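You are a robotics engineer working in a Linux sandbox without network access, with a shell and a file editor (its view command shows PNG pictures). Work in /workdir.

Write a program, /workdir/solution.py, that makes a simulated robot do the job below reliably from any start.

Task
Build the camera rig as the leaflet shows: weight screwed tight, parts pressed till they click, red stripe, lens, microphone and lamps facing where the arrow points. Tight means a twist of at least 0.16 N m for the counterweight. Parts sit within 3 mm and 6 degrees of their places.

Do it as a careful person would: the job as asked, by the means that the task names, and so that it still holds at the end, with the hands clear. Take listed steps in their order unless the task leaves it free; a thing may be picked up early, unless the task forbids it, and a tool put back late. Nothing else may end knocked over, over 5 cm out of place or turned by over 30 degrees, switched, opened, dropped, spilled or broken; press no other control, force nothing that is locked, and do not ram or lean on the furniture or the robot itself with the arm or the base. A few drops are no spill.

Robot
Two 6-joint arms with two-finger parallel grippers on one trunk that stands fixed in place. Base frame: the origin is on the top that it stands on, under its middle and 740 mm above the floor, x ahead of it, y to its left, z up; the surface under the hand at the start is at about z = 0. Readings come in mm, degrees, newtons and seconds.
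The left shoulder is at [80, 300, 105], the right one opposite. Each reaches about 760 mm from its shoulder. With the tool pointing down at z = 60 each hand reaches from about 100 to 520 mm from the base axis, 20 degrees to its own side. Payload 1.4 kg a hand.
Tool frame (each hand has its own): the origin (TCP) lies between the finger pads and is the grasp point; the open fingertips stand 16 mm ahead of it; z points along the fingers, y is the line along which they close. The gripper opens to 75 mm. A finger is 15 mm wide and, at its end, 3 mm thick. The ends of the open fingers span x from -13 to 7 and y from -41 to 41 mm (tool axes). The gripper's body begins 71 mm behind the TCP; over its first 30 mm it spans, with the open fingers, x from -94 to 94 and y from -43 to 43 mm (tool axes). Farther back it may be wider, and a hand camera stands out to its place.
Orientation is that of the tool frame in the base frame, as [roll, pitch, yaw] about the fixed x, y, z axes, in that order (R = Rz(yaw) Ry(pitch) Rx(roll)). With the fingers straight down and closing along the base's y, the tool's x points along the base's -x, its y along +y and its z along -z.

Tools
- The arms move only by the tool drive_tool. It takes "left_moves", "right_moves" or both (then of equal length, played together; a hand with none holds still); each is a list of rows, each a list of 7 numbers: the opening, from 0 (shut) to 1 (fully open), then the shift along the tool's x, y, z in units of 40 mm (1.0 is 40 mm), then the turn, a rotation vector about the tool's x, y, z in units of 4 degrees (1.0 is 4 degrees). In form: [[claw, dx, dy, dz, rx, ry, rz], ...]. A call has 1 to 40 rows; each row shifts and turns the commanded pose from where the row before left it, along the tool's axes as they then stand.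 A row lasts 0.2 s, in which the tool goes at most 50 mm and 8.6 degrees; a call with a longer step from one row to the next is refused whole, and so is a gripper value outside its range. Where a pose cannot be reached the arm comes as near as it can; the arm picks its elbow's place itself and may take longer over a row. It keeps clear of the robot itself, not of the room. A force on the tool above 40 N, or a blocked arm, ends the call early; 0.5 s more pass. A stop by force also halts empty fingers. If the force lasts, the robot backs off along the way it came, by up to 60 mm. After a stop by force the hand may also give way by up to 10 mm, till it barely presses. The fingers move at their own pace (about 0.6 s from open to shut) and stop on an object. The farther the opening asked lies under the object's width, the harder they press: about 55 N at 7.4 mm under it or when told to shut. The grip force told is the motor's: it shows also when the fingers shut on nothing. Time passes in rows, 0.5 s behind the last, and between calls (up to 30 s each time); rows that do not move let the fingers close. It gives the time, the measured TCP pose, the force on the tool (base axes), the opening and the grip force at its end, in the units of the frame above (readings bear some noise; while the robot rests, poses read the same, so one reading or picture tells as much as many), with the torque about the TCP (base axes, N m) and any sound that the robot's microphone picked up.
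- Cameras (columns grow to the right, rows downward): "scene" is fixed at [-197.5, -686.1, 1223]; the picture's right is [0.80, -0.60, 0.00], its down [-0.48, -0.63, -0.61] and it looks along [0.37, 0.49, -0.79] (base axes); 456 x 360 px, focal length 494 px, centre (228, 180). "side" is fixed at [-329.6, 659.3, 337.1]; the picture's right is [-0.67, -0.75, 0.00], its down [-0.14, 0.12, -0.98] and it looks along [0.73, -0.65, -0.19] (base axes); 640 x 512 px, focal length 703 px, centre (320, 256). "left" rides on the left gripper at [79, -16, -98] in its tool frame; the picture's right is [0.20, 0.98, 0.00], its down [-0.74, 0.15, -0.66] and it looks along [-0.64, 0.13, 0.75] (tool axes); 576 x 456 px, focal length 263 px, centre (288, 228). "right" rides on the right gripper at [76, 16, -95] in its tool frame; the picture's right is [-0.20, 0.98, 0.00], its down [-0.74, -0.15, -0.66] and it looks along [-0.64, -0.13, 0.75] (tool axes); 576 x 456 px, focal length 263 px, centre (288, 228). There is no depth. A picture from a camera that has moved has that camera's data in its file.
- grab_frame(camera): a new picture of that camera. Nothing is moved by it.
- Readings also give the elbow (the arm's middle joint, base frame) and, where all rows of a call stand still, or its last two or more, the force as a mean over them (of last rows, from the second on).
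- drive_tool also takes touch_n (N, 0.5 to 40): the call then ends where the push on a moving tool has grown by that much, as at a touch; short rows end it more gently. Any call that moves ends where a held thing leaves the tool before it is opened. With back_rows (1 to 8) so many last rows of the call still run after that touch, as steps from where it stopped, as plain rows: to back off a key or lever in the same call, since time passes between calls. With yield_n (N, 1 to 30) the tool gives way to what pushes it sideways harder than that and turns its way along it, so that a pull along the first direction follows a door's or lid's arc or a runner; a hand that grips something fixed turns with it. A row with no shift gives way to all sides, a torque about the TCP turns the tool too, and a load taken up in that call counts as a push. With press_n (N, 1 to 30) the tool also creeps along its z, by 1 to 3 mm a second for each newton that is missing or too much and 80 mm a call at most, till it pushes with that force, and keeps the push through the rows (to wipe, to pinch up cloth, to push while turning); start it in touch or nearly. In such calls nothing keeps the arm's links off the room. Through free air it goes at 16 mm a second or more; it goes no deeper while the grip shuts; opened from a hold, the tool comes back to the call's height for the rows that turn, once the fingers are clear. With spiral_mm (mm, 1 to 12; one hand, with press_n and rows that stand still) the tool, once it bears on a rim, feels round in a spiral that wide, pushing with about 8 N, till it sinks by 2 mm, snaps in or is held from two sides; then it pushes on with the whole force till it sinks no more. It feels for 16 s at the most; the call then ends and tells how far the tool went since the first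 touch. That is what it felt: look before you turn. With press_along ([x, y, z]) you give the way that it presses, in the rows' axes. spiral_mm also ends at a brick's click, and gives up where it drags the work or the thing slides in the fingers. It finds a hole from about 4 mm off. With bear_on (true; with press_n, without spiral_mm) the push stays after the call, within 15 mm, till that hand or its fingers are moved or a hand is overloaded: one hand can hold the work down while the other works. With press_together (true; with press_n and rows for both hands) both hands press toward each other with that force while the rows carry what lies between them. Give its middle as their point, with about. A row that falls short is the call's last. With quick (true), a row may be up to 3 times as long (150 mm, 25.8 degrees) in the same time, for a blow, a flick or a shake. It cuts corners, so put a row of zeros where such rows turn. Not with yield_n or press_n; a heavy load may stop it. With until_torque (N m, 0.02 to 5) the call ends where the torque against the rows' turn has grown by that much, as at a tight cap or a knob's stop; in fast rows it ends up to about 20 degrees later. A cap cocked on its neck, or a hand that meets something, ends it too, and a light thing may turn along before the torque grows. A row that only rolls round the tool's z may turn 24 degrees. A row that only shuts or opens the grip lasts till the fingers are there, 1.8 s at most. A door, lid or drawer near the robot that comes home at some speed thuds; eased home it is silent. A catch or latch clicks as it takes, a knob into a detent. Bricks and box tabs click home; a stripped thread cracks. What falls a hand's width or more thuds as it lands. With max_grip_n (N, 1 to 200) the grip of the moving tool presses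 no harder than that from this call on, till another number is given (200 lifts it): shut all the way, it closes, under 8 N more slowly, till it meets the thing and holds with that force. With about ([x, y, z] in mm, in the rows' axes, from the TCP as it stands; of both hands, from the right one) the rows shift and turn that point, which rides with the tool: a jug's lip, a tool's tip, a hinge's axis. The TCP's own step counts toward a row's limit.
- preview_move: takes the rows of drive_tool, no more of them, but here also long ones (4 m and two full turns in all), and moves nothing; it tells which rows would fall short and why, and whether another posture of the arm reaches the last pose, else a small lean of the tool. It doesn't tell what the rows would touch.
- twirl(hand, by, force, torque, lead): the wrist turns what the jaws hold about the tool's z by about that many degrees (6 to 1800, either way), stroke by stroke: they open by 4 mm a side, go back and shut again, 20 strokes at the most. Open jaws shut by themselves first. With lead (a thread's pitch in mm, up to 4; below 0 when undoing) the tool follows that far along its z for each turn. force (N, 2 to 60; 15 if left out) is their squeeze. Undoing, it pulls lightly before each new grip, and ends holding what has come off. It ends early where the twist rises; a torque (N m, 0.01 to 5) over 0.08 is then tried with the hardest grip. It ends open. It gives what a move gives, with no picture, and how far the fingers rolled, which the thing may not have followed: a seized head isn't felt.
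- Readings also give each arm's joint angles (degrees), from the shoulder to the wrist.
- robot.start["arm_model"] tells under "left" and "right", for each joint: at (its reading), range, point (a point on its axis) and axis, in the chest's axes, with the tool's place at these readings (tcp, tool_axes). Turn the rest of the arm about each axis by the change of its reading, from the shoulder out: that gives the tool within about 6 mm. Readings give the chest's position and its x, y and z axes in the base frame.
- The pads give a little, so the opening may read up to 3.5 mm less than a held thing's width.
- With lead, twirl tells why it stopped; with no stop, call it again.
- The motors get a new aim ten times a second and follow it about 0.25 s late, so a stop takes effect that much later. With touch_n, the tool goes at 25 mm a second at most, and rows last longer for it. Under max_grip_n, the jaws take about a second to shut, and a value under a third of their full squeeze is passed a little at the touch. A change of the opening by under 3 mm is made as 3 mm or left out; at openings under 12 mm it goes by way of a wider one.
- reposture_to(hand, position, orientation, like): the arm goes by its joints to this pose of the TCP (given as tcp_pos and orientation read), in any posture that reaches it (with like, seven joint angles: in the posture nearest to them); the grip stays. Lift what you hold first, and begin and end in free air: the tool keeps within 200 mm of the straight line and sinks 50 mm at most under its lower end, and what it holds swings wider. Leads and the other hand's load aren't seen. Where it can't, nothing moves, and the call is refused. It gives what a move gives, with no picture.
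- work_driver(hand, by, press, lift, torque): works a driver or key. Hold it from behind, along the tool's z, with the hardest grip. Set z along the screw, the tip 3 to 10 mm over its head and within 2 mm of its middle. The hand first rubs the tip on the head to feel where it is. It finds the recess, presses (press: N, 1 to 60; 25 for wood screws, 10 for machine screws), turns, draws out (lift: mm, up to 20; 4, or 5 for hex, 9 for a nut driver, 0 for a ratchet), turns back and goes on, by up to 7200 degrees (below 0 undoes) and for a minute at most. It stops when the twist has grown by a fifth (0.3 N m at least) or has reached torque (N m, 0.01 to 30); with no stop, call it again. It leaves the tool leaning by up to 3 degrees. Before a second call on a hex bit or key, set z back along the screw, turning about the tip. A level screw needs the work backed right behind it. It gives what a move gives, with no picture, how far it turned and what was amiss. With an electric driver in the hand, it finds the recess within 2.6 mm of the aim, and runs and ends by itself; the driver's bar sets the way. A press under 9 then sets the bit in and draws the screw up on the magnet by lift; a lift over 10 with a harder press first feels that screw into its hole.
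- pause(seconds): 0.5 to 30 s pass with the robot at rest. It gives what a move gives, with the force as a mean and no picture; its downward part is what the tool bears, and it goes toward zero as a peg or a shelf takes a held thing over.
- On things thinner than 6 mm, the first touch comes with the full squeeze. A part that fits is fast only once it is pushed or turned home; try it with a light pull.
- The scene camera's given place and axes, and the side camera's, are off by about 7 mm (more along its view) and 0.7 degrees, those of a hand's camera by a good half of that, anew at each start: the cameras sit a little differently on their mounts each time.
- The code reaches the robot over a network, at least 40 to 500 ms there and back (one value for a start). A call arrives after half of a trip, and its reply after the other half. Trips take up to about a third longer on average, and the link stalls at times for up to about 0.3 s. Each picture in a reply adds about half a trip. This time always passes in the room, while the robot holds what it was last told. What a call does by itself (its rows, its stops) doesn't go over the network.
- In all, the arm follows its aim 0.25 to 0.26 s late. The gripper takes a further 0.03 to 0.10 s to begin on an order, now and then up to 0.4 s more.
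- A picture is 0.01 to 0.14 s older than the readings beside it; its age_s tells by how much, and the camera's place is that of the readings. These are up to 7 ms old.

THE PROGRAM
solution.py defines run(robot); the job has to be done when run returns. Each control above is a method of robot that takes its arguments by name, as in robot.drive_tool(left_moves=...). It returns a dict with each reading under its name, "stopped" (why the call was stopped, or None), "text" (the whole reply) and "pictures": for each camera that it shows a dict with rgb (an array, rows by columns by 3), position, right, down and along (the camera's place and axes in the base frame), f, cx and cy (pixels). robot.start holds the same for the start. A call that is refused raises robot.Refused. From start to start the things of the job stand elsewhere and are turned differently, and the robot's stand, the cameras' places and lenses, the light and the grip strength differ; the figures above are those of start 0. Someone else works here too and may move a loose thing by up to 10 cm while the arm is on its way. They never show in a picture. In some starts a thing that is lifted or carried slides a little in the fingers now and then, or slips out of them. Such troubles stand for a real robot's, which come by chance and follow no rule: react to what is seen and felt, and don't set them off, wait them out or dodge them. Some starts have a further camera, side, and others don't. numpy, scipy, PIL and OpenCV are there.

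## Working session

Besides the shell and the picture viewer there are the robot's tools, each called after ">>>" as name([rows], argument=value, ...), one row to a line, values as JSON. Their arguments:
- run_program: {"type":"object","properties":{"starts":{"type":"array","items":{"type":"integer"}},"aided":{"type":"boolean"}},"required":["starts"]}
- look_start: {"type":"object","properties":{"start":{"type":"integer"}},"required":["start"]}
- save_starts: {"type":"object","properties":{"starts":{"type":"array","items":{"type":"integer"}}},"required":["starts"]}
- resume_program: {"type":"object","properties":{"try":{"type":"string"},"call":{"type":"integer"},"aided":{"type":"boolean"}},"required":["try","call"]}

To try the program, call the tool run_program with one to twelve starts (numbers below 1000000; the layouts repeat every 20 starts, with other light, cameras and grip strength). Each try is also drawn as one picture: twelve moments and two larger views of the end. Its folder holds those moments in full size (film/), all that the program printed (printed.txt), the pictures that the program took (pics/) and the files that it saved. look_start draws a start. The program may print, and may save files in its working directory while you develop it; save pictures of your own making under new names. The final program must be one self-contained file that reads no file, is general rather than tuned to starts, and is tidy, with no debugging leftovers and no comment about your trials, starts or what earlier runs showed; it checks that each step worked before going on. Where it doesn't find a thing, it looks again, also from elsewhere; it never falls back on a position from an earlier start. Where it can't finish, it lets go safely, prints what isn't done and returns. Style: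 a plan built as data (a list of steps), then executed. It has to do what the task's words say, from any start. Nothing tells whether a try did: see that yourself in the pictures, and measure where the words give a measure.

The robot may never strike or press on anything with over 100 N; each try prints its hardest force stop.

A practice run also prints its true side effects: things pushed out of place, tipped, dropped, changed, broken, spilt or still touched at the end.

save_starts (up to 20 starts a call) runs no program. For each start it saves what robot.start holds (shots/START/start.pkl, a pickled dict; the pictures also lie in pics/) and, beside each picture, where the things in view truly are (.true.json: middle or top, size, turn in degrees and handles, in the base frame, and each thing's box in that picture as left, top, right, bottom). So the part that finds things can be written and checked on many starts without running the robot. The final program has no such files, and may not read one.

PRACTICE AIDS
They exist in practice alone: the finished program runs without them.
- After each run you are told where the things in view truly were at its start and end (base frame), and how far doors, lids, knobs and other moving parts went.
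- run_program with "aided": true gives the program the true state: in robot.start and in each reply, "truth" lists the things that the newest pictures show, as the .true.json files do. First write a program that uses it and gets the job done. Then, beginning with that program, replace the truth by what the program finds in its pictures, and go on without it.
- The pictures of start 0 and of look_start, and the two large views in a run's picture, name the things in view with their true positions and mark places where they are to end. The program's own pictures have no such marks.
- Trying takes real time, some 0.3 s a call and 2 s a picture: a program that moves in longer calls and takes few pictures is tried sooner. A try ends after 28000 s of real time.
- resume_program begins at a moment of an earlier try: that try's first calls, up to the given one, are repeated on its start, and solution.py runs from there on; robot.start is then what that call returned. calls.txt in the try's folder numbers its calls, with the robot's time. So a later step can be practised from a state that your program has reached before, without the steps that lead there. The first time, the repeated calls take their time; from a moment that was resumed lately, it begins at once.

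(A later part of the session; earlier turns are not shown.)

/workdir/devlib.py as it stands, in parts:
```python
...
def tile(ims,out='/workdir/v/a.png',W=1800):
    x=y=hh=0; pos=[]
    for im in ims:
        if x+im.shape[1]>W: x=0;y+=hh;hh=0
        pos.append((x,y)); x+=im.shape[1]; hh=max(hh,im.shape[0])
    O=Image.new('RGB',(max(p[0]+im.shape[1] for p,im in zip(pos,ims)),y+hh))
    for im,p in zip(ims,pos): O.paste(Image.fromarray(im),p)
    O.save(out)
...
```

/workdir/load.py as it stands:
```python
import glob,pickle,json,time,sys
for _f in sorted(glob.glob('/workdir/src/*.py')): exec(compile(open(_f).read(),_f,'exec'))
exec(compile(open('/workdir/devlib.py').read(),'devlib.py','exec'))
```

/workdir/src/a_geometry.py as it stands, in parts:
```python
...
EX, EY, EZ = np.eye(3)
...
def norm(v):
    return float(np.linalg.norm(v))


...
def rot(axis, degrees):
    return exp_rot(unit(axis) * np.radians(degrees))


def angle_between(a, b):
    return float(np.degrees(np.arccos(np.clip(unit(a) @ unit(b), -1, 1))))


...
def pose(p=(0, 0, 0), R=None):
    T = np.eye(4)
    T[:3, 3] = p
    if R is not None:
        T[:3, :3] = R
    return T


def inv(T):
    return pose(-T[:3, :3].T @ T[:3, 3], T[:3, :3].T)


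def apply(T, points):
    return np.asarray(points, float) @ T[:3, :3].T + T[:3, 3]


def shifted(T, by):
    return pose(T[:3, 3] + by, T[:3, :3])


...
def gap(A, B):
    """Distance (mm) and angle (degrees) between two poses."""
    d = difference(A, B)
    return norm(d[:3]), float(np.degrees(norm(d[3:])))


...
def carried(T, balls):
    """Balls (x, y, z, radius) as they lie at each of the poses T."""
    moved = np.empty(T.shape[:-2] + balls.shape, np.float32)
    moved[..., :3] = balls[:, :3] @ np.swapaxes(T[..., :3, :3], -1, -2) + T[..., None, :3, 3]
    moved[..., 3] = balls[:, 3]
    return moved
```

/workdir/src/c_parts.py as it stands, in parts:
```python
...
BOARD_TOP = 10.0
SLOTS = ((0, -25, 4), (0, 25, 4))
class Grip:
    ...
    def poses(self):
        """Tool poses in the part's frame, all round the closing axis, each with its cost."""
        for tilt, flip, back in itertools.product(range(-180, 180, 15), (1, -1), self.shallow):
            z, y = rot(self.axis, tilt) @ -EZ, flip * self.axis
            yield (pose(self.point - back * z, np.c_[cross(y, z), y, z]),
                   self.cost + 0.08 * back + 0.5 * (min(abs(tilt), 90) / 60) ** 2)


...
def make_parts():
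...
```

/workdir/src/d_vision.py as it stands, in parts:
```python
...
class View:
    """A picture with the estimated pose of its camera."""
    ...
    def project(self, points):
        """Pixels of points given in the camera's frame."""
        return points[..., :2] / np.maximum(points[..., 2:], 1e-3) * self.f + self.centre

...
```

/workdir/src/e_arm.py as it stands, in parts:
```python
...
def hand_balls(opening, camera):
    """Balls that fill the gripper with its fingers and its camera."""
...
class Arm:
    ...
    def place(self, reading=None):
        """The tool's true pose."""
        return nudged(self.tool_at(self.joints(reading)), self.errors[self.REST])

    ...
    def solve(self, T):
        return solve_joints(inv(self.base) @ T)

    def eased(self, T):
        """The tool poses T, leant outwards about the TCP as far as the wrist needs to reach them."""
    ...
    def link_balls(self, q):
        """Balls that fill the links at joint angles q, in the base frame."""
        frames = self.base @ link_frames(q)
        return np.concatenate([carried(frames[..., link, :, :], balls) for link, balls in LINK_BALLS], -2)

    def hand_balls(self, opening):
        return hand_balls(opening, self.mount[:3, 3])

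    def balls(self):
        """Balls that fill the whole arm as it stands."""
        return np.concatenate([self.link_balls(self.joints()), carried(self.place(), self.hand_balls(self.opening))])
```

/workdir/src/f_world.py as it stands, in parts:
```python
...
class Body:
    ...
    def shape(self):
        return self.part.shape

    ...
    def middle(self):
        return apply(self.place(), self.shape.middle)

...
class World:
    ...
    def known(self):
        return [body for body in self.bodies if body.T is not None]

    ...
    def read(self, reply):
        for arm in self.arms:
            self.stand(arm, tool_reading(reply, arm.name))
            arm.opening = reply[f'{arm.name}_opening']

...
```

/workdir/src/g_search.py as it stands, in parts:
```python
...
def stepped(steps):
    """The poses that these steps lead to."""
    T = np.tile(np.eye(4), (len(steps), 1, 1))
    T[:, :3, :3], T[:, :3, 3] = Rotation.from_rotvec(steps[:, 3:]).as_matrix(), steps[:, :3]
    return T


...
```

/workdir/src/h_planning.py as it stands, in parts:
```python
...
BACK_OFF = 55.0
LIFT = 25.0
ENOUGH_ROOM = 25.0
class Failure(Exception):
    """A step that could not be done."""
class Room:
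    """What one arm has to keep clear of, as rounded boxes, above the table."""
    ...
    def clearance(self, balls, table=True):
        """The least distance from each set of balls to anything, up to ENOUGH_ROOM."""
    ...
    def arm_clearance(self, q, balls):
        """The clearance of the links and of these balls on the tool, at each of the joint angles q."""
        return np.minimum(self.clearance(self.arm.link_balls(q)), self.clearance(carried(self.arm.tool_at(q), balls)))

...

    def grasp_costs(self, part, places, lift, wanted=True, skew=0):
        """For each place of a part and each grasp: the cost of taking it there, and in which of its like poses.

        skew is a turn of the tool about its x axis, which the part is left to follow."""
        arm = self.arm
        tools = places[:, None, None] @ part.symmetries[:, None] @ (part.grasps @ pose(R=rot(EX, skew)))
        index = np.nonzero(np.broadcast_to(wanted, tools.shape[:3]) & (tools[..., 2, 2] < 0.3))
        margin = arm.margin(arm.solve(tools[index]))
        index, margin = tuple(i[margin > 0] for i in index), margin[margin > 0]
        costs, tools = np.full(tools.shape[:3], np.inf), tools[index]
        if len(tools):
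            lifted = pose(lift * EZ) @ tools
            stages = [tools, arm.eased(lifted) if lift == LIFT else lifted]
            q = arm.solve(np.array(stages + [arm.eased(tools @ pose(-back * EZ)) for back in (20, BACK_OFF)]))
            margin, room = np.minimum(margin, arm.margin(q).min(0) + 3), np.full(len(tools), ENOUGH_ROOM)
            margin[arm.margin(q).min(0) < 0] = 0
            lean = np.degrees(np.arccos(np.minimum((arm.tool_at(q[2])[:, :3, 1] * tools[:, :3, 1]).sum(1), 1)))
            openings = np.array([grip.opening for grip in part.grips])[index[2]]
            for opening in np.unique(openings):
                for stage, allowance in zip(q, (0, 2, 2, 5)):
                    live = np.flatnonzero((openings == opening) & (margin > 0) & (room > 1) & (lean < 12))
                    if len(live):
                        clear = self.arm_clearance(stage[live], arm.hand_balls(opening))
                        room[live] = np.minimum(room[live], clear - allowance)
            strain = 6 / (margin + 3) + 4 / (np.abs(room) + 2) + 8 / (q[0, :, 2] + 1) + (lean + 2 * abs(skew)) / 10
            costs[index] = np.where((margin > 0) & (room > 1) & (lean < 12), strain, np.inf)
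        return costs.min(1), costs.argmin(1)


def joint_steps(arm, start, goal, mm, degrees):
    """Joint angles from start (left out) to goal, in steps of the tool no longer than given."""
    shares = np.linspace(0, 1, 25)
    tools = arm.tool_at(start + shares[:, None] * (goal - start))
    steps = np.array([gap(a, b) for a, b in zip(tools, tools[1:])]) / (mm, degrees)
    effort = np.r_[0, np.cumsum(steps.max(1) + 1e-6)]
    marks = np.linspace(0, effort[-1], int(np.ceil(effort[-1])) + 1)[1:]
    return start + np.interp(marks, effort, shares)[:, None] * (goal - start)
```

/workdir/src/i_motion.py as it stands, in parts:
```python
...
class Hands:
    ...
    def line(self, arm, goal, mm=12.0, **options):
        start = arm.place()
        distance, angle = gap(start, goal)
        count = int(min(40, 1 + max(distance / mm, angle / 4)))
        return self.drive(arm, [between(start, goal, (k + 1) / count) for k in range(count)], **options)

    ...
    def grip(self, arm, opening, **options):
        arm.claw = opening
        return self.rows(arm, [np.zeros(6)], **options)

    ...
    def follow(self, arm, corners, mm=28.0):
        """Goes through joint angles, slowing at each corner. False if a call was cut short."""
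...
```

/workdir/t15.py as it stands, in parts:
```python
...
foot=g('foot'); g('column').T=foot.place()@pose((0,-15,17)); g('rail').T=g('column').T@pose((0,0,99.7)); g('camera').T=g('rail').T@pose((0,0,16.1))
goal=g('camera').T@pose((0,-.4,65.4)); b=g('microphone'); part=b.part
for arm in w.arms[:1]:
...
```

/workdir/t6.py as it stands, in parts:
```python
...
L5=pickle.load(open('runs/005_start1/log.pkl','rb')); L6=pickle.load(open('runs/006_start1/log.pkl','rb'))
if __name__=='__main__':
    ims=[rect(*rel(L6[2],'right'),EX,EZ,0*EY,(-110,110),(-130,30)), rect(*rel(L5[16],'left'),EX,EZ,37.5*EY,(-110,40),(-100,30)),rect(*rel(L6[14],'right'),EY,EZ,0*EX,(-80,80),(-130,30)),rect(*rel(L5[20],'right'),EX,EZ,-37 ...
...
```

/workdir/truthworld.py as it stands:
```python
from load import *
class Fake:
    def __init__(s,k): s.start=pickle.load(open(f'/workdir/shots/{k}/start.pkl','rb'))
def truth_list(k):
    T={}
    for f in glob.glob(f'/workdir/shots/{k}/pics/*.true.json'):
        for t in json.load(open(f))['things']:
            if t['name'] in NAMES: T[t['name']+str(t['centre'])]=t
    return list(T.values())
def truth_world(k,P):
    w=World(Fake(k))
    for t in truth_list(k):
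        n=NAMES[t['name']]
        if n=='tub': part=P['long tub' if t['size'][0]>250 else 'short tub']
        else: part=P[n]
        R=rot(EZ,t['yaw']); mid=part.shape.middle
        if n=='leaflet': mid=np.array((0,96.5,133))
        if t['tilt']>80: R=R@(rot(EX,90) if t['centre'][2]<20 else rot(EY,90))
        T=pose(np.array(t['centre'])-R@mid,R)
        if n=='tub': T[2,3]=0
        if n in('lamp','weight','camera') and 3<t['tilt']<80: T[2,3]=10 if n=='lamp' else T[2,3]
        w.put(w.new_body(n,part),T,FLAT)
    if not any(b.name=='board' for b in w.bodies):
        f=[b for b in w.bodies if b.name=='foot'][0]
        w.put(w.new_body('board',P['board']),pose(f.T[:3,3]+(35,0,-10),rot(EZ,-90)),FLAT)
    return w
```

```bash
cd /workdir && python - <<'EOF'
p='/workdir/src/h_planning.py'; s=open(p).read()
old=s[s.index("    def grasp_costs"):s.index("def joint_steps")]
new='''    def grasp_costs(self, part, places, depth, wanted=True, skew=0):
        """For each place of a part and each grasp: the cost of taking it there, and in which of its like poses.

        depth is how far it has to go straight up. skew is a turn of the tool that the part is left to follow."""
        arm = self.arm
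        tools = places[:, None, None] @ part.symmetries[:, None] @ (part.grasps @ pose(R=rot(EX, skew)))
        costs = np.full(tools.shape[:3], np.inf)
        index = np.nonzero(np.broadcast_to(wanted, costs.shape) & (tools[..., 2, 2] < 0.3))
        margin = np.minimum(*(arm.margin(arm.solve(pose(up * EZ) @ tools[index])) for up in (0, depth + 1)))
        index, margin = tuple(i[margin > 0] for i in index), margin[margin > 0]
        if len(margin):
            tools = tools[index]
            free = [pose((depth + LIFT) * EZ) @ tools, tools @ pose(-20 * EZ), tools @ pose(-BACK_OFF * EZ)]
            stages = np.array([tools, *arm.eased(np.array(free))])
            lean = np.degrees(np.arccos(np.minimum((stages[2, :, :3, 1] * tools[:, :3, 1]).sum(1), 1)))
            q = arm.solve(stages)
            room = np.where((arm.margin(q).min(0) > 0) & (lean < 12), ENOUGH_ROOM, 0)
            openings = np.array([grip.opening for grip in part.grips])[index[2]]
            for opening, (stage, allowance) in itertools.product(np.unique(openings), zip(q, (0, 2, 2, 5))):
                live = np.flatnonzero((openings == opening) & (room > 1))
                if len(live):
                    clear = self.arm_clearance(stage[live], arm.hand_balls(opening))
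                    room[live] = np.minimum(room[live], clear - allowance)
            strain = 6 / (margin + 3) + 4 / (np.abs(room) + 2) + 8 / (q[0, :, 2] + 1) + (lean + 2 * abs(skew)) / 10
            costs[index] = np.where(room > 1, strain, np.inf)
        return costs.min(1), costs.argmin(1)


'''
s=s.replace(old,new)
open(p,'w').write(s)
EOF
cat > src/k_legs.py <<'EOF'


# ---------------------------------------------------------------- choosing grasps

REGRASP_COST = 5.0
SKEWS = (0, 9, -9)


class Target:
    """Poses that a body may be put at, how deep it goes in there, and with which grasps."""

    def __init__(self, places, depth=0.0, wanted=True, onward=0.0):
        self.places, self.depth, self.wanted = np.array(places), depth, wanted
        self.onward = np.broadcast_to(onward, len(self.places))


class Leg:
    """One pick and place. In the frame of the body's like pose, the tool takes it at take and has it at hold."""

    def __init__(self, cost, arm=None, grip=None, like=None, hold=None, skew=0, place=None):
        self.cost, self.arm, self.grip, self.like, self.hold, self.place = cost, arm, grip, like, hold, place
        self.take = None if hold is None else hold @ pose(R=rot(EX, skew))
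        self.last = False


class Mover:
    """Plans how a body gets to its seat, if need be by way of other places."""

    def __init__(self, world, body, depth=0.0, shunned=()):
        """depth is how deep the body now sits in something. shunned lists (arm, grip) that have failed."""
        self.world, self.body, self.part = world, body, body.part
        self.rooms = [Room(world, arm, [body], alone=True) for arm in world.arms]
        options = [self.costs(Target([body.place()], depth), skew) for skew in SKEWS[:1 if depth else None]]
        costs, likes = np.swapaxes(options, 0, 1)
        self.skews, self.takes = costs.argmin(0), costs.min(0) + self.part.costs
        self.likes = np.take_along_axis(likes, self.skews[None], 0)[0].astype(int)
        self.takes += [[[1.5 * shunned.count((arm, grip)) for grip in self.part.grips]] for arm in world.arms]

    def costs(self, target, skew=0, wanted=(True, True)):
        """Costs and like poses, each by arm, place and grasp."""
        found = [room.grasp_costs(self.part, target.places, target.depth, want & target.wanted, skew)
                 for room, want in zip(self.rooms, wanted)]
        return np.array([costs for costs, _ in found]), np.array([likes for _, likes in found])

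    def leg(self, target):
        """The best leg to one of the target's places."""
        if not len(target.places):
            return Leg(np.inf)
        puts, likes = self.costs(target, wanted=np.isfinite(self.takes[:, 0]))
        way = np.linalg.norm(target.places[:, :3, 3] - self.body.place()[:3, 3], axis=1)
        total = self.takes + puts + (target.onward + way / 400)[:, None]
        a, p, g = np.unravel_index(total.argmin(), total.shape)
        first, second = self.part.symmetries[[self.likes[a, 0, g], likes[a, p, g]]]
        return Leg(total[a, p, g], self.world.arms[a], self.part.grips[g], first @ inv(second),
                   second @ self.part.grasps[g], SKEWS[self.skews[a, 0, g]], target.places[p])

    def by_way_of(self, stops, target):
        """The best leg to one of the stops, from which a second one gets to the target."""
        puts = (self.costs(target)[0] + target.onward[:, None]).min(1, keepdims=True) + self.part.costs
        best = Leg(np.inf)
        for batch in np.array_split(stops.places, 1 + len(stops.places) // 200):
            onward = (self.costs(Target(batch, stops.depth), wanted=np.isfinite(puts[:, 0]))[0] + puts).min((0, 2))
            onward += np.linalg.norm(batch[:, :3, 3] - target.places[0, :3, 3], axis=1) / 400 + 1
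            good = np.isfinite(onward)
            best = min(best, self.leg(Target(batch[good], stops.depth, onward=onward[good])), key=lambda leg: leg.cost)
            if best.cost < 1.5 * REGRASP_COST:
                break
        return best

    def free_places(self, R):
        """Poses in random order at which the body, turned by R, lies flat and clear of the rest."""
        board = next(body for body in self.world.bodies if body.name == 'board')
        chance, count = np.random.default_rng(0), 3000
        places = stepped(np.c_[chance.uniform((140, -480), (520, 480), (count, 2)), np.zeros((count, 3)),
                               chance.uniform(-np.pi, np.pi, count)])
        lying = pose(R=R)
        lying[2, 3] = -apply(lying, self.part.balls[:, :3])[:, 2].min()
        places = places @ lying
        points = apply(inv(board.place()), carried(places, self.part.balls)[..., :3])
        beyond = (np.abs(points[..., :2]) - board.shape.high[:2]).max(2)
        on_board = beyond.max(1) < -6
        places[on_board, 2, 3] += BOARD_TOP
        places = places[on_board | (beyond.min(1) > 8)]
        room = Room(self.world, self.world.arms[0], [self.body, board], alone=True)
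        return places[room.clearance(carried(places, self.part.balls), table=False) > 15][:1000]

    def towards(self, seat, stops=None):
        """The next leg towards a seat. stops are where the body may stand on the way, if not just anywhere."""
        best = self.leg(seat)
        best.last = True
        if best.cost > REGRASP_COST + 1:
            stops = stops or Target(self.free_places(np.eye(3)))
            best = min(best, self.by_way_of(stops, seat), key=lambda leg: leg.cost)
        if np.isinf(best.cost) and angle_between(self.body.place()[:3, 2], EZ) > 5:
            nearness = np.linalg.norm(stops.places[:, :3, 3] - seat.places[0, :3, 3], axis=1) / 100
            near = np.argsort(nearness)[:300]
            upright = Target(stops.places[near], stops.depth, onward=nearness[near])
            side = max(SIDES_DOWN, key=lambda R: R[2] @ self.body.place()[2, :3])
            best = min(self.leg(upright), self.by_way_of(Target(self.free_places(side)), upright), key=lambda leg: leg.cost)
        if np.isinf(best.cost):
            raise Failure(f'no way was found to move the {self.body.name}')
        return best
EOF
cat > t14.py <<'EOF'
from truthworld import *
P=make_parts()
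SEATS=[('weight','foot',(0,62,17),14),('column','foot',(0,-15,17),18.3),('rail','column',(0,0,99.7),10),('camera','rail',(0,0,16.1),8.4),('microphone','camera',(0,-.4,65.4),8),('lamp','rail',(115,0,16.1),12),('lamp','rail',(-115,0,16.1),12),('filter','lamp0',(0,-6.7,43.8),44),('filter','lamp1',(0,-6.7,43.8),44)]
for k in map(int,sys.argv[1:]):
    w=truth_world(k,P); done={'foot':[b for b in w.bodies if b.name=='foot'][0]}; out=[]; t0=time.time()
    st=[b for b in w.bodies if b.name=='stand']
    for n,on,seat,d in SEATS:
        if on not in done: continue
        goal=done[on].place()@pose(seat); cands=[b for b in w.bodies if b.name==n and b not in done.values()]
        if not cands: out.append(n[:4]+':unseen'); continue
        b=min(cands,key=lambda b:norm(b.middle()-goal[:3,3])); s=n[:4]+':'
        wanted=b.part.grasps[:,2,2]<-.999 if n=='weight' else True
        try:
            for i in range(5):
                L=Mover(w,b,12 if n=='filter' else 0).towards(Target([goal],d,wanted),Target([st[0].place()@pose(x,rot(EZ,0)) for x in SLOTS],12) if n=='filter' else None)
                tilt=angle_between(L.hold[:3,2],-EZ)
                s+='%s%d/%.0f%s/%.1f>'%(L.arm.name[0],[g for g in dict.fromkeys(b.part.grips)].index(L.grip),tilt,'s' if gap(L.hold,L.take)[1]>1 else '',L.cost)
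                if L.last: break
                b.T=L.place; s+=str(L.place[:2,3].round().astype(int))+('' if L.place[2,2]>.9 else 'L')
        except Failure as e: s+='FAIL'
        b.T=goal; done[n if n not in('lamp','filter') else n+str(int(n+'0' in done))]=b; out.append(s)
    print(k,'%.0fs'%(time.time()-t0),' '.join(out),flush=True)
EOF
(timeout 550 python t14.py 0 1 2 3 4 5 6 7 8 9 > o1.txt 2>&1 &  timeout 550 python t14.py 10 11 12 13 14 15 16 17 18 19 > o2.txt 2>&1; wait); cat o1.txt o2.txt
```

```text
0 4s weig:r0/0/2.3> colu:r0/30/1.4> rail:FAIL came:l0/30s/4.5> micr:l0/30/4.8>[382 169]r0/45/2.5> lamp:r3/30/3.2> lamp:r0/0/6.2>[ 171 -141]l0/45/2.5> filt:FAIL filt:FAIL
1 2s weig:r0/0/2.6> colu:l0/30/1.4> rail:l0/30/2.5> came:l0/15/4.0> micr:l0/30s/5.9> lamp:r0/45/2.5> lamp:r0/15/7.0>[ 144 -130]l3/45/3.6> filt:r0/45/3.7> filt:FAIL
2 3s weig:r0/0/2.4> colu:r0/30/1.4> rail:r0/30/2.5> came:l0/15/4.6>[298 225]l0/30/2.1> micr:l0/15/5.1>[227 187]r0/45/2.5> lamp:r3/30/3.3> lamp:r3/45/4.3> filt:FAIL filt:FAIL
3 4s weig:r0/0/2.4> colu:r0/30/1.3> rail:l0/30/2.6> came:l0/30/2.3> micr:l0/0/4.6>[330 234]r0/45/2.4> lamp:r0/30/5.5>[ 440 -300]r3/30/3.2> lamp:r0/30/5.7>[377  88]l0/30/1.9> filt:FAIL filt:FAIL
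4 4s weig:r0/0/2.3> colu:r0/30/1.4> rail:r0/15/6.6>[ 409 -176]r0/30/2.7> came:r0/45/1.9> micr:FAIL lamp:r0/45/3.1> lamp:r0/0/5.9>[ 409 -176]l0/45/3.2> filt:FAIL filt:FAIL
5 3s weig:r0/0/2.5> colu:l0/30/1.4> rail:l0/30/2.6> came:l1/15/3.2> micr:l0/45/2.7> lamp:r3/45/3.3> lamp:r0/30/6.5>[ 409 -176]l0/45/3.7> filt:r0/45/4.9> filt:FAIL
6 7s weig:l0/0/2.5> colu:l0/30/1.4> rail:l0/30/2.5> came:l0/45/2.6> micr:l0/30/3.5> lamp:r0/45/2.4> lamp:r1/120/12.1>[ 426 -105]Ll3/45/9.8>[367 272]l3/30/3.6> filt:r0/45/3.8> filt:FAIL
7 2s weig:l0/0/2.5> colu:l0/30/1.4> rail:l0/30/2.6> came:r0/45/2.6> micr:l0/45/2.9> lamp:r3/30/3.4> lamp:r0/15/6.6>[ 144 -130]l3/45/3.6> filt:r0/45/3.7> filt:FAIL
8 3s weig:l0/0/2.3> colu:l0/15/1.4> rail:l0/15/2.8> came:l0/30/3.3> micr:l0/0/4.8>[379 410]l0/45/2.7> lamp:r0/45/2.3> lamp:r0/15/7.0>[ 144 -130]l3/30/3.9> filt:r0/60/3.0> filt:l1/45/3.9>
9 8s weig:l0/0/2.7> colu:l0/30/1.4> rail:l0/30/2.6> came:l0/30/2.2> micr:l0/45/2.5> lamp:r0/45/2.7> lamp:r3/120/12.8>[ 411 -172]Ll3/45/10.0>[367 272]l3/30/3.5> filt:r0/45/3.7> filt:FAIL
10 3s weig:r0/0/2.7> colu:l0/30/1.4> rail:l0/30/2.6> came:l1/15/3.2> micr:l0/0/5.1>[399 198]l0/45/2.5> lamp:r3/45/3.4> lamp:r0/15/7.1>[ 409 -176]l0/45/3.9> filt:r0/45/4.5> filt:FAIL
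11 2s weig:r0/0/2.4> colu:r0/30/1.4> rail:r0/30/2.5> came:r0/30s/5.1> micr:l0/15/4.8>[382 169]r0/45/2.5> lamp:r3/30/3.3> lamp:r3/45/4.2> filt:FAIL filt:FAIL
12 4s weig:r0/0/2.3> colu:r0/30/1.4> rail:r0/30/2.5> came:r0/45/2.0> micr:l0/15/4.7>[382 169]r0/45/2.5> lamp:r3/30/4.5> lamp:r3/60/9.8>[461 -73]l3/45/3.6> filt:FAIL filt:FAIL
13 3s weig:r0/0/2.5> colu:l0/30/1.4> rail:l0/30/2.5> came:l1/15/3.4> micr:l0/0/5.1>[399 198]l0/45/2.4> lamp:r3/30/3.7> lamp:r0/15/6.8>[ 144 -130]l3/45/3.6> filt:r0/45/3.7> filt:FAIL
14 5s weig:r0/0/2.3> colu:r0/30/1.4> rail:r0/30/2.5> came:l0/15/4.2>[254 165]l0/30/1.8> micr:FAIL lamp:FAIL lamp:r0/15/6.2>[ 409 -176]l0/45/3.2> filt:FAIL filt:FAIL
15 3s weig:r0/0/2.3> colu:r0/30/1.4> rail:r0/15/3.0> came:r0/45/1.9> micr:l0/15/4.9>[382 169]r0/45/2.5> lamp:r3/30/3.2> lamp:r0/15/6.3>[ 409 -176]l0/45/2.9> filt:FAIL filt:FAIL
16 2s weig:r0/0/2.2> colu:r0/30/1.4> rail:r0/0/3.5> came:r0/30/2.2> micr:l0/30/4.5>[377  88]r0/45/2.3> lamp:r3/30/3.5> lamp:r0/30/4.9> filt:r1/45/3.5> filt:r1/60/4.0>
17 3s weig:r0/0/2.6> colu:l0/30/1.4> rail:l0/30/2.5> came:l0/15/4.6> micr:l0/45/2.7> lamp:r0/15/5.4>[ 409 -176]r0/45/2.5> lamp:r0/15/7.0>[ 144 -130]l3/45/3.6> filt:r0/45/3.7> filt:FAIL
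18 9s weig:r0/0/2.3> colu:r0/30/1.4> rail:r0/15/2.7> came:r0/30/2.8> micr:r0/45/2.7> lamp:r0/30/6.0>[ 460 -416]r3/30/3.3> lamp:r2/135/8.4>[244  13]Ll0/45/2.3> filt:r1/45/3.4> filt:r1/60/4.0>
19 3s weig:r0/0/2.4> colu:l0/30/1.4> rail:r0/30/2.6> came:l1/15/3.5> micr:l0/45/3.1> lamp:r3/30/3.3> lamp:r0/15/6.6>[ 409 -176]l0/45/3.2> filt:FAIL filt:FAIL
```

```bash
cd /workdir && cat > t15.py <<'EOF'
from truthworld import *
P=make_parts()
def built(k,upto=9):
    w=truth_world(k,P); g=lambda n,i=0:[b for b in w.bodies if b.name==n][i]
    F=g('foot').place(); C=F@pose((0,-15,17)); R=C@pose((0,0,99.7)); K=R@pose((0,0,16.1))
    G=[(g('weight'),F@pose((0,62,17))),(g('column'),C),(g('rail'),R),(g('camera'),K),(g('microphone'),K@pose((0,-.4,65.4))),(g('lamp'),R@pose((115,0,16.1))),(g('lamp',1),R@pose((-115,0,16.1)))]
    fs=sorted([g('filter'),g('filter',1)],key=lambda b:b.T[0,3])
    G+=[(fs[0],G[5][1]@pose((0,-6.7,43.8))),(fs[1],G[6][1]@pose((0,-6.7,43.8)))]
    for b,T in G[:upto]: b.T=T
    return w,G[upto]
def why(w,b,arm,T,opening):
    q=arm.solve(T); hb=arm.hand_balls(opening); balls=np.r_[carried(T,hb),arm.link_balls(q)]
    best=(balls[:,2]-balls[:,3]).min(),'table',(balls[:,2]-balls[:,3]).argmin()
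    for o in w.known():
        if o is b: continue
        for S,lo,hi,r in o.part.boxes:
            p=apply(inv(o.place()@S),balls[:,:3]); d=np.linalg.norm(np.maximum(np.maximum(lo-p,p-hi),0),axis=1)-r-balls[:,3]
            if d.min()<best[0]: best=d.min(),o.name,d.argmin()
    return '%3.0f %s %s'%(best[0],best[1][:4],hb[best[2]][:3].round().astype(int).tolist() if best[2]<len(hb) else 'link')
def report(k,step,depth,d0=0):
    w,(b,goal)=built(k,step); part=b.part
    for arm in w.arms:
      for nm,pl,d in (('take',b.place(),d0),('put',goal,depth)):
        for i,G in enumerate(part.grasps):
          if norm(G[:3,3]-part.grips[i].point)>part.grips[i].shallow[0]+.1: continue
          for S in part.symmetries:
            T=pl@S@G
            if T[2,2]>.3 or (len(part.symmetries)>1 and G[:3,1]@part.grips[i].axis<0): continue
            st=[T,shifted(T,(d+1)*EZ),arm.eased(T@pose(-55*EZ))]; q=arm.solve(np.array(st)); m=arm.margin(q)
            if m[:2].min()>-4: print(arm.name[0],nm,list(dict.fromkeys(part.grips)).index(part.grips[i]),'z',T[:3,2].round(1),'x',T[:3,0].round(1),q[0].round().astype(int),m.round().astype(int),why(w,b,arm,T,part.grips[i].opening),'|',why(w,b,arm,st[2],part.grips[i].opening))
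if __name__=='__main__': report(*map(int,sys.argv[1:]))
EOF
python t15.py 0 7 44 12
```

```text
l take 0 z [ 0.  -1.   0.3] x [ 0.  -0.3 -1. ] [-66  66  62 -54  23  -6] [18 20  6] -55 tabl [89, -16, -107] | -70 tabl [89, -16, -107]
l take 0 z [ 0. -1. -0.] x [-0.  0. -1.] [-67  57  61 -29  23   0] [43 43 34] -31 tabl [89, -16, -107] | -40 came link
l take 0 z [ 0.  -1.  -0.3] x [-0.   0.3 -1. ] [-67  56  49   1  22   6] [31 30 45] -29 lamp link | -38 came link
l put 0 z [ 0.  -1.   0.3] x [ 0.  -0.3 -1. ] [-53  18 101 -48  36 -11] [24 34 16] -22 micr [-44, 0, -130] | -32 lamp [-44, 0, -180]
l put 0 z [ 0. -1. -0.] x [-0.  0. -1.] [-53  13  92 -14  37   0] [43 43 38] -24 came [89, -16, -107] | -21 came [89, -16, -107]
l put 0 z [ 0.  -1.  -0.3] x [-0.   0.3 -1. ] [-55  15  74  19  34  10] [46 44 42] -24 came [89, -16, -107] |  -7 came [89, -16, -107]
l put 0 z [ 0.  -0.9 -0.5] x [-0.   0.5 -0.9] [-57  25  48  52  28  18] [30  8 34] -17 micr [89, -16, -107] |   7 lamp [89, -16, -107]
l put 1 z [ 1. -0. -0.] x [-0.  0. -1.] [-82  33  63  -6 -82   0] [-2 -2 -8]   6 lamp [7, -25, 3] |  40 lamp [7, 24, 14]
r take 0 z [ 0.  -0.7 -0.7] x [-0.   0.7 -0.7] [  7  -9 113  83  45 100] [16 14  3]   7 lamp link | -23 rail [86, 15, -104]
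r take 0 z [ 0.  -0.5 -0.9] x [-0.   0.9 -0.5] [ -4 -13 112  78  30  85] [22 18  7]  -0 rail [86, 15, -104] | -17 lamp [86, 15, -104]
r take 0 z [ 0.   0.5 -0.9] x [-0.  -0.9 -0.5] [ -26   -2  104   93  -27 -120] [ -4  -4 -10]  26 filt [7, -18, -12] |  46 filt [7, -15, 14]
r take 0 z [ 0.  -0.3 -1. ] x [-0.   1.  -0.3] [-16 -12 110  78  14  74] [22 19  9]  14 lamp [86, 15, -104] |  -8 lamp [86, 15, -104]
r take 0 z [ 0.   0.3 -1. ] x [-0.  -1.  -0.3] [ -16   -9  108   86  -14 -106] [10 10  4]  26 filt [7, -18, -12] |  48 filt [7, -15, 14]
r take 0 z [ 0.  0. -1.] x [-0.  1.  0.] [-26  -7 107  80   0  64] [20 17  8]  27 filt [-8, 18, -12] |  31 lamp [86, 15, -104]
r take 0 z [ 0.  0. -1.] x [-0. -1.  0.] [ -4 -12 111  81   0 -94] [19 16  7]  27 filt [-8, -18, -12] |  41 lamp [-80, 0, -95]
r take 0 z [-0.   0.3 -1. ] x [-0.   1.   0.3] [-34   1 104  84 -12  55] [16 13  4]  26 filt [-8, 18, -12] |  48 filt [-4, 15, 14]
r take 0 z [-0.  -0.3 -1. ] x [-0.  -1.   0.3] [  7 -11 114  78  15 -83] [22 19  8]   9 lamp link |   8 lamp [-80, 0, -95]
r take 0 z [-0.   0.5 -0.9] x [-0.   0.9  0.5] [-40  11 100  89 -22  46] [11  8  3]  26 filt [-8, 18, -12] |  46 filt [-4, 15, 14]
r take 0 z [-0.  -0.5 -0.9] x [-0.  -0.9  0.5] [ 16  -5 116  78  29 -72] [22 19  8] -35 lamp link | -32 lamp link
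r take 0 z [-0.   0.7 -0.7] x [-0.   0.7  0.7] [-44  22  96  96 -30  36] [4 1 2]  24 filt [-31, 19, -21] |  45 filt [-4, 15, 14]
r take 0 z [-0.  -0.7 -0.7] x [-0.  -0.7  0.7] [ 23   5 116  80  41 -60] [20 17  5] -44 lamp link | -38 lamp link
r take 0 z [-0.  -0.9 -0.5] x [-0.  -0.5  0.9] [ 26  17 116  85  51 -45] [15 12  3] -42 lamp link | -43 came link
r take 0 z [-0.  -1.  -0.3] x [-0.  -0.3  1. ] [ 28  33 113  95  59 -26] [5 3 1] -41 lamp link | -44 came link
r take 1 z [ 0.9 -0.  -0.5] x [-0.5  0.  -0.9] [-34 -59 148  36 -29 -19] [ 1  2 -6]  36 filt [-4, -24, 14] |  65 tabl [86, 15, -104]
r put 1 z [ 1. -0. -0.] x [-0.  0. -1.] [ 59 -53 135   8  59   0] [ 7 10 -3]   6 lamp [7, -25, 3] |  40 lamp [7, 24, 14]
r put 1 z [ 1.  -0.  -0.3] x [-0.3  0.  -1. ] [ 53 -44 116  42  51  19] [16 20 12]   4 lamp [7, -24, 14] |  46 lamp [7, 24, 14]
r put 1 z [ 0.9 -0.  -0.5] x [-0.5  0.  -0.9] [ 46 -34 100  63  38  27] [26 28 17]   2 lamp [7, -24, 14] |  51 lamp [7, 24, 14]
```

```bash
cd /workdir && sed -i 's/if norm(G\[:3,3\]-part.grips\[i\].point)>part.grips\[i\].shallow\[0\]+.1: continue/if abs(norm(G[:3,3]-part.grips[i].point)-sh)>.1: continue/; s/def report(k,step,depth,d0=0)/def report(k,step,depth,d0=0,sh=0)/' t15.py && python t15.py 0 7 44 12 5; python t15.py 0 7 44 12 8;  python t15.py 4 4 8 0 0 | grep put
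```

```text
l put 1 z [ 1. -0. -0.] x [-0.  0. -1.] [-82  33  63  -6 -82   0] [-2 -2 -9]   7 lamp [7, -25, 9] |  42 lamp [7, 24, 14]
r take 1 z [ 0.9 -0.  -0.5] x [-0.5  0.  -0.9] [-35 -59 147  37 -30 -19] [ 1  1 -6]  38 filt [-4, -24, 14] |  66 tabl [86, 15, -104]
r take 1 z [ 0.  0. -1.] x [-1.  0.  0.] [-13  -1 101  81   0 -13] [19 16  7]  28 filt [-24, -28, -12] |  62 filt [-4, -24, 14]
r take 1 z [-0.3  0.  -1. ] x [-1.   0.   0.3] [-11  13  90  92   3 -11] [8 5 3]  20 filt [-31, -29, -21] |  50 filt [-4, 24, 14]
r put 1 z [ 1. -0. -0.] x [-0.  0. -1.] [ 60 -53 135   8  60   0] [ 7 10 -5]   7 lamp [7, -25, 9] |  42 lamp [7, 24, 14]
r put 1 z [ 1.  -0.  -0.3] x [-0.3  0.  -1. ] [ 54 -44 116  43  52  20] [16 19 11]   5 lamp [7, -24, 14] |  49 lamp [7, 24, 14]
r put 1 z [ 0.9 -0.  -0.5] x [-0.5  0.  -0.9] [ 46 -34 100  64  39  28] [26 27 16]   4 lamp [7, -24, 14] |  54 lamp [7, 24, 14]
l put 1 z [ 1. -0. -0.] x [-0.  0. -1.] [-83  33  63  -6 -83   0] [-3 -3 -9]   7 lamp [7, -25, 9] |  45 lamp [7, 24, 14]
r take 1 z [ 0.9 -0.  -0.5] x [-0.5  0.  -0.9] [-36 -60 147  38 -30 -20] [ 0  0 -5]  40 tabl [86, 15, -104] |  68 tabl [86, 15, -104]
r take 1 z [ 0.7 -0.  -0.7] x [-0.7  0.  -0.7] [-26 -45 135  48 -18 -19] [15 15  8]  41 filt [-4, -24, 14] |  87 filt [-4, -24, 14]
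r take 1 z [ 0.5 -0.  -0.9] x [-0.9  0.  -0.5] [-20 -30 123  59 -10 -18] [30 30 25]  40 filt [-12, -25, 3] |  80 filt [-4, -24, 14]
r take 1 z [ 0.3 -0.  -1. ] x [-1.   0.  -0.3] [-16 -15 111  70  -4 -15] [30 27 17]  36 filt [-18, -26, -4] |  73 filt [-4, -24, 14]
r take 1 z [ 0.  0. -1.] x [-1.  0.  0.] [-13  -1 100  81   0 -13] [19 16  6]  29 filt [-24, -28, -12] |  64 filt [-4, -24, 14]
r take 1 z [-0.3  0.  -1. ] x [-1.   0.   0.3] [-11  13  89  93   3 -11] [7 4 3]  21 filt [-31, -29, -21] |  52 filt [-4, 24, 14]
r put 1 z [ 1.  -0.   0.3] x [ 0.3 -0.  -1. ] [ 64 -49 154 -46  60 -28] [  5   8 -61]   7 lamp [7, -25, 9] |  39 lamp [7, 24, 14]
r put 1 z [ 1. -0. -0.] x [-0.  0. -1.] [ 62 -54 135   9  62   0] [ 6  9 -6]   7 lamp [7, -25, 9] |  45 lamp [7, 24, 14]
r put 1 z [ 1.  -0.  -0.3] x [-0.3  0.  -1. ] [ 55 -45 116  44  53  21] [15 19 10]   6 lamp [7, -24, 14] |  51 lamp [7, 24, 14]
r put 1 z [ 0.9 -0.  -0.5] x [-0.5  0.  -0.9] [ 47 -34 100  65  39  28] [26 26 15]   6 lamp [7, -24, 14] |  57 lamp [7, 24, 14]
r put 1 z [ 0.7 -0.  -0.7] x [-0.7  0.  -0.7] [ 39 -23  85  80  26  29] [20 10  4]   7 lamp [7, -24, 14] |  61 lamp [7, -24, 14]
l put 0 z [ 0.5  0.  -0.9] x [0.9 0.  0.5] [-79  12  61 100 -29 102] [ 0 -3  4]   9 came [-4, 28, 14] |  58 came [-4, -28, 14]
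l put 0 z [ 0.7  0.  -0.7] x [0.7 0.  0.7] [-84  10  73  92 -45  98] [8 6 4]  10 came [-4, 28, 14] |  56 came [-4, -28, 14]
l put 0 z [ 0.7  0.  -0.7] x [-0.7 -0.  -0.7] [-74  13  54  97 -43 -67] [3 1 4]   8 came [7, -28, 14] |  54 came [7, 28, 14]
l put 0 z [ 0.9  0.  -0.5] x [0.5 0.  0.9] [-87   9  83  84 -60  95] [16 14  4]  11 came [-8, 28, 9] |  46 came [-12, -29, 3]
l put 0 z [ 0.9  0.  -0.5] x [-0.5 -0.  -0.9] [-80   9  67  88 -58 -70] [12 10  4]  10 came [7, -28, 14] |  44 came [7, 28, 14]
l put 0 z [ 1.   0.  -0.3] x [0.3 0.  1. ] [-88  10  92  72 -75  96] [5 5 3]  -1 came [-38, 34, -32] |  30 came [-18, -30, -4]
l put 0 z [ 1.   0.  -0.3] x [-0.3 -0.  -1. ] [-84   5  79  76 -74 -69] [6 6 4]  12 came [7, -28, 14] |  31 came [7, 28, 14]
r put 0 z [ 0.5  0.  -0.9] x [0.9 0.  0.5] [  78    3   72   98   29 -104] [2 0 4]   9 came [-4, 28, 14] |  58 came [-4, 28, 14]
r put 0 z [ 0.7  0.  -0.7] x [0.7 0.  0.7] [ 83   1  82  90  45 -99] [10  8  4]  10 came [-4, 28, 14] |  55 came [-4, 28, 14]
r put 0 z [ 0.7  0.  -0.7] x [-0.7 -0.  -0.7] [71  4 65 93 42 65] [7 5 4]   8 came [7, -28, 14] |  54 came [7, -28, 14]
r put 0 z [ 0.9  0.  -0.5] x [0.5 0.  0.9] [ 87   0  92  82  60 -96] [18 16  4]  11 came [-8, 28, 9] |  45 came [-18, 30, -4]
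r put 0 z [ 0.9  0.  -0.5] x [-0.5 -0.  -0.9] [78 -1 77 84 58 67] [16 13  4]  10 came [7, -28, 14] |  44 came [7, -28, 14]
r put 0 z [ 1.   0.  -0.3] x [0.3 0.  1. ] [ 88   1 102  71  75 -97] [5 5 3]  -1 came [-38, 34, -32] |  29 came [-18, 30, -4]
r put 0 z [ 1.   0.  -0.3] x [-0.3 -0.  -1. ] [84 -4 88 73 74 67] [6 6 3]  12 came [7, -28, 14] |  29 came [7, -28, 14]
```

```bash
cd /workdir && cat > t16.py <<'EOF'
from t15 import *
for k,step,depth,d0 in ((0,7,44,12),(4,4,8,0),(0,2,10,0)):
    w,(b,goal)=built(k,step); M=Mover(w,b,d0); puts=M.costs(Target([goal],depth))[0]
    print(k,b.name,np.isfinite(M.takes).sum(2).T,np.isfinite(puts).sum(2).T,np.isfinite(puts+M.takes).sum())
    arm=w.arms[1]; part=b.part
    for i,G in enumerate(part.grasps):
        T=(goal if step!=2 else b.place())@G
        if min(arm.margin(arm.solve(np.array([T,shifted(T,depth*EZ)]))))>(5 if step!=2 else -6):
            fr=arm.eased(np.array([pose((depth+25)*EZ)@T,T@pose(-20*EZ),T@pose(-55*EZ)])); q=arm.solve(np.r_[[T],fr])
            print(T[:3,2].round(1),arm.margin(q).round(),M.rooms[1].arm_clearance(q,arm.hand_balls(part.grips[i].opening)).round(),[round(gap(T,f)[1]) for f in fr],puts[1,0,i].round(1),M.takes[1,0,i].round(1))
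EOF
python t16.py
```

```text
0 filter [[ 0 30]] [[0 8]] 0
[ 0.7  0.  -0.7] [20.  4. 14.  4.] [ 7. 21. 15. 16.] [0, 0, 0] 1.0 inf
[ 0.9  0.  -0.5] [26. 23. 25. 17.] [ 2. 13.  5.  6.] [0, 0, 0] 1.6 inf
[ 0.9  0.  -0.5] [26. 22. 25. 16.] [ 4. 13.  5.  6.] [0, 0, 0] 1.5 inf
[ 0.9  0.  -0.5] [26. 22. 25. 15.] [ 6. 13.  5.  6.] [0, 0, 0] 1.4 inf
[ 1.   0.  -0.3] [16. 22. 15. 12.] [-3.  2. -3. -0.] [0, 0, 0] inf inf
[ 1.   0.  -0.3] [16. 22. 15. 11.] [-3.  2. -3.  0.] [0, 0, 0] inf inf
[ 1.   0.  -0.3] [15. 22. 15. 10.] [-3.  2. -3.  1.] [0, 0, 0] inf inf
[ 1.  0. -0.] [ 7. 12.  5. -3.] [ -9.  -6. -10.  -8.] [0, 0, 0] inf inf
[ 1.  0. -0.] [ 7. 11.  4. -5.] [ -9.  -6. -10.  -8.] [0, 0, 0] inf inf
[ 1.  0. -0.] [ 6. 11.  4. -6.] [ -9.  -6. -10.  -8.] [0, 0, 0] inf inf
[1.  0.  0.3] [  5.   8.   2. -61.] [-6. -8. -3. 12.] [0, 0, 0] inf inf
4 microphone [[12  0]] [[0 0]] 0
[ 0.7  0.  -0.7] [10.  4.  4.  4.] [-18. -18. -32. -56.] [2, 0, 11] inf inf
[ 0.7  0.  -0.7] [8. 4. 4. 4.] [-22. -23. -36. -60.] [3, 2, 13] inf inf
[ 0.9  0.  -0.5] [18. 10.  9.  4.] [-37. -37. -55. -84.] [0, 0, 9] inf inf
[ 0.9  0.  -0.5] [15.  8.  7.  4.] [-42. -42. -60. -89.] [0, 0, 12] inf inf
[ 0.9  0.  -0.5] [16.  8.  7.  4.] [  7.   7. -11. -42.] [0, 0, 10] inf inf
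[ 0.9  0.  -0.5] [13.  5.  5.  4.] [  2.   2. -16. -44.] [0, 0, 13] inf inf
[ 1.   0.  -0.3] [5. 5. 5. 3.] [-45. -45. -64. -95.] [0, 0, 15] inf inf
[ 1.   0.  -0.3] [5. 5. 5. 3.] [-50. -50. -70. -98.] [0, 0, 19] inf inf
[ 1.   0.  -0.3] [6. 6. 5. 3.] [-22. -22. -41. -71.] [0, 0, 19] inf inf
[ 1.   0.  -0.3] [6. 6. 5. 3.] [-28. -28. -47. -77.] [0, 0, 23] inf inf
0 rail [[0 0]] [[4 6]] 0
[ 0.  -0.5 -0.9] [-1. 10.  9.  7.] [-5. 17.  5. 16.] [10, 8, 10] inf inf
[ 0.  -0.5 -0.9] [-2. 10.  9.  6.] [-5. 17.  7. 16.] [10, 9, 11] inf inf
[ 0.  -0.5 -0.9] [-3. 10.  8.  5.] [-4. 17.  9. 16.] [10, 10, 10] inf inf
[ 0.  -0.3 -1. ] [ 8.  7.  4. 13.] [-5. 18. 11. 18.] [3, 0, 8] inf inf
[ 0.  -0.3 -1. ] [ 8.  7.  5. 14.] [-5. 18. 13. 18.] [4, 1, 9] inf inf
[ 0.  -0.3 -1. ] [ 7.  8.  5. 15.] [-3. 18. 16. 18.] [4, 2, 10] inf inf
[ 0.  -0.3 -1. ] [ 3. 13. 10. 12.] [-5. 15.  9. 15.] [8, 5, 10] inf inf
[ 0.  -0.3 -1. ] [ 2. 15. 11. 11.] [-5. 16. 12. 15.] [9, 6, 10] inf inf
[ 0.  -0.3 -1. ] [ 1. 16. 12. 10.] [-2. 16. 14. 15.] [10, 7, 10] inf inf
[ 0.  0. -1.] [14.  6. 10.  6.] [-5. 19. 13. 19.] [0, 0, 2] inf inf
[ 0.  0. -1.] [13.  5.  9.  7.] [-4. 19. 16. 19.] [0, 0, 3] inf inf
[ 0.  0. -1.] [13.  5.  8.  7.] [-1. 19. 19. 19.] [0, 0, 3] inf inf
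[ 0.  0. -1.] [10.  6.  6. 11.] [-5. 17. 13. 17.] [2, 0, 6] inf inf
[ 0.  0. -1.] [10.  6.  5. 12.] [-4. 17. 16. 17.] [2, 0, 7] inf inf
[ 0.  0. -1.] [ 9.  7.  4. 14.] [-1. 17. 17. 17.] [3, 0, 8] inf inf
[-0.   0.3 -1. ] [17. 10. 13.  4.] [-5. 20. 12. 20.] [0, 0, 0] inf inf
[-0.   0.3 -1. ] [16.  9. 12.  4.] [-5. 20. 14. 20.] [0, 0, 0] inf inf
[-0.   0.3 -1. ] [16.  8. 12.  5.] [-2. 20. 17. 20.] [0, 0, 1] inf inf
[-0.   0.3 -1. ] [15.  6. 10.  6.] [-5. 18. 11. 19.] [0, 0, 2] 0.8 inf
[-0.   0.3 -1. ] [14.  6. 10.  6.] [-4. 18. 13. 19.] [0, 0, 2] 0.8 inf
[-0.   0.3 -1. ] [13.  5.  9.  7.] [-3. 18. 16. 19.] [0, 0, 3] 0.8 inf
[-0.   0.5 -0.9] [16.  9. 12.  5.] [-5. 19.  9.  8.] [0, 0, 1] 0.6 inf
[-0.   0.5 -0.9] [16.  8. 11.  5.] [-5. 19. 11.  8.] [0, 0, 1] 0.6 inf
[-0.   0.5 -0.9] [15.  7. 11.  6.] [-4. 19. 13.  8.] [0, 0, 2] 0.6 inf
```

```bash
cd /workdir && cat > t16.py <<'EOF'
from truthworld import *
ims=[]
for k,cam in ((0,'side'),(1,'scene'),(0,'scene'),(2,'scene')):
    st=Fake(k).start
    if cam not in st['pictures']: continue
    v=View(st['pictures'][cam]); a=cv2.resize((255*(v.rgb/255.)**.7).astype(np.uint8),None,fx=2,fy=2,interpolation=cv2.INTER_CUBIC)
    px=lambda p:tuple(int(x) for x in 2*v.project(apply(inv(v.T),p)))
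    for z in (0,100,200,300,400,500):
        for p,q,c in (((-60,0,z),(60,0,z),(255,0,0)),((0,-60,z),(0,60,z),(0,255,0))): cv2.line(a,px(p),px(q),c,1)
    c=px((0,0,200)); x0=int(np.clip(c[0]-220,0,a.shape[1]-440)); y0=int(np.clip(c[1]-330,0,a.shape[0]-700))
    ims.append(a[y0+(300 if cam=='side' else 0):,x0:x0+440][:720])
tile(ims)
EOF
python t16.py
```

```text
(no output)
```

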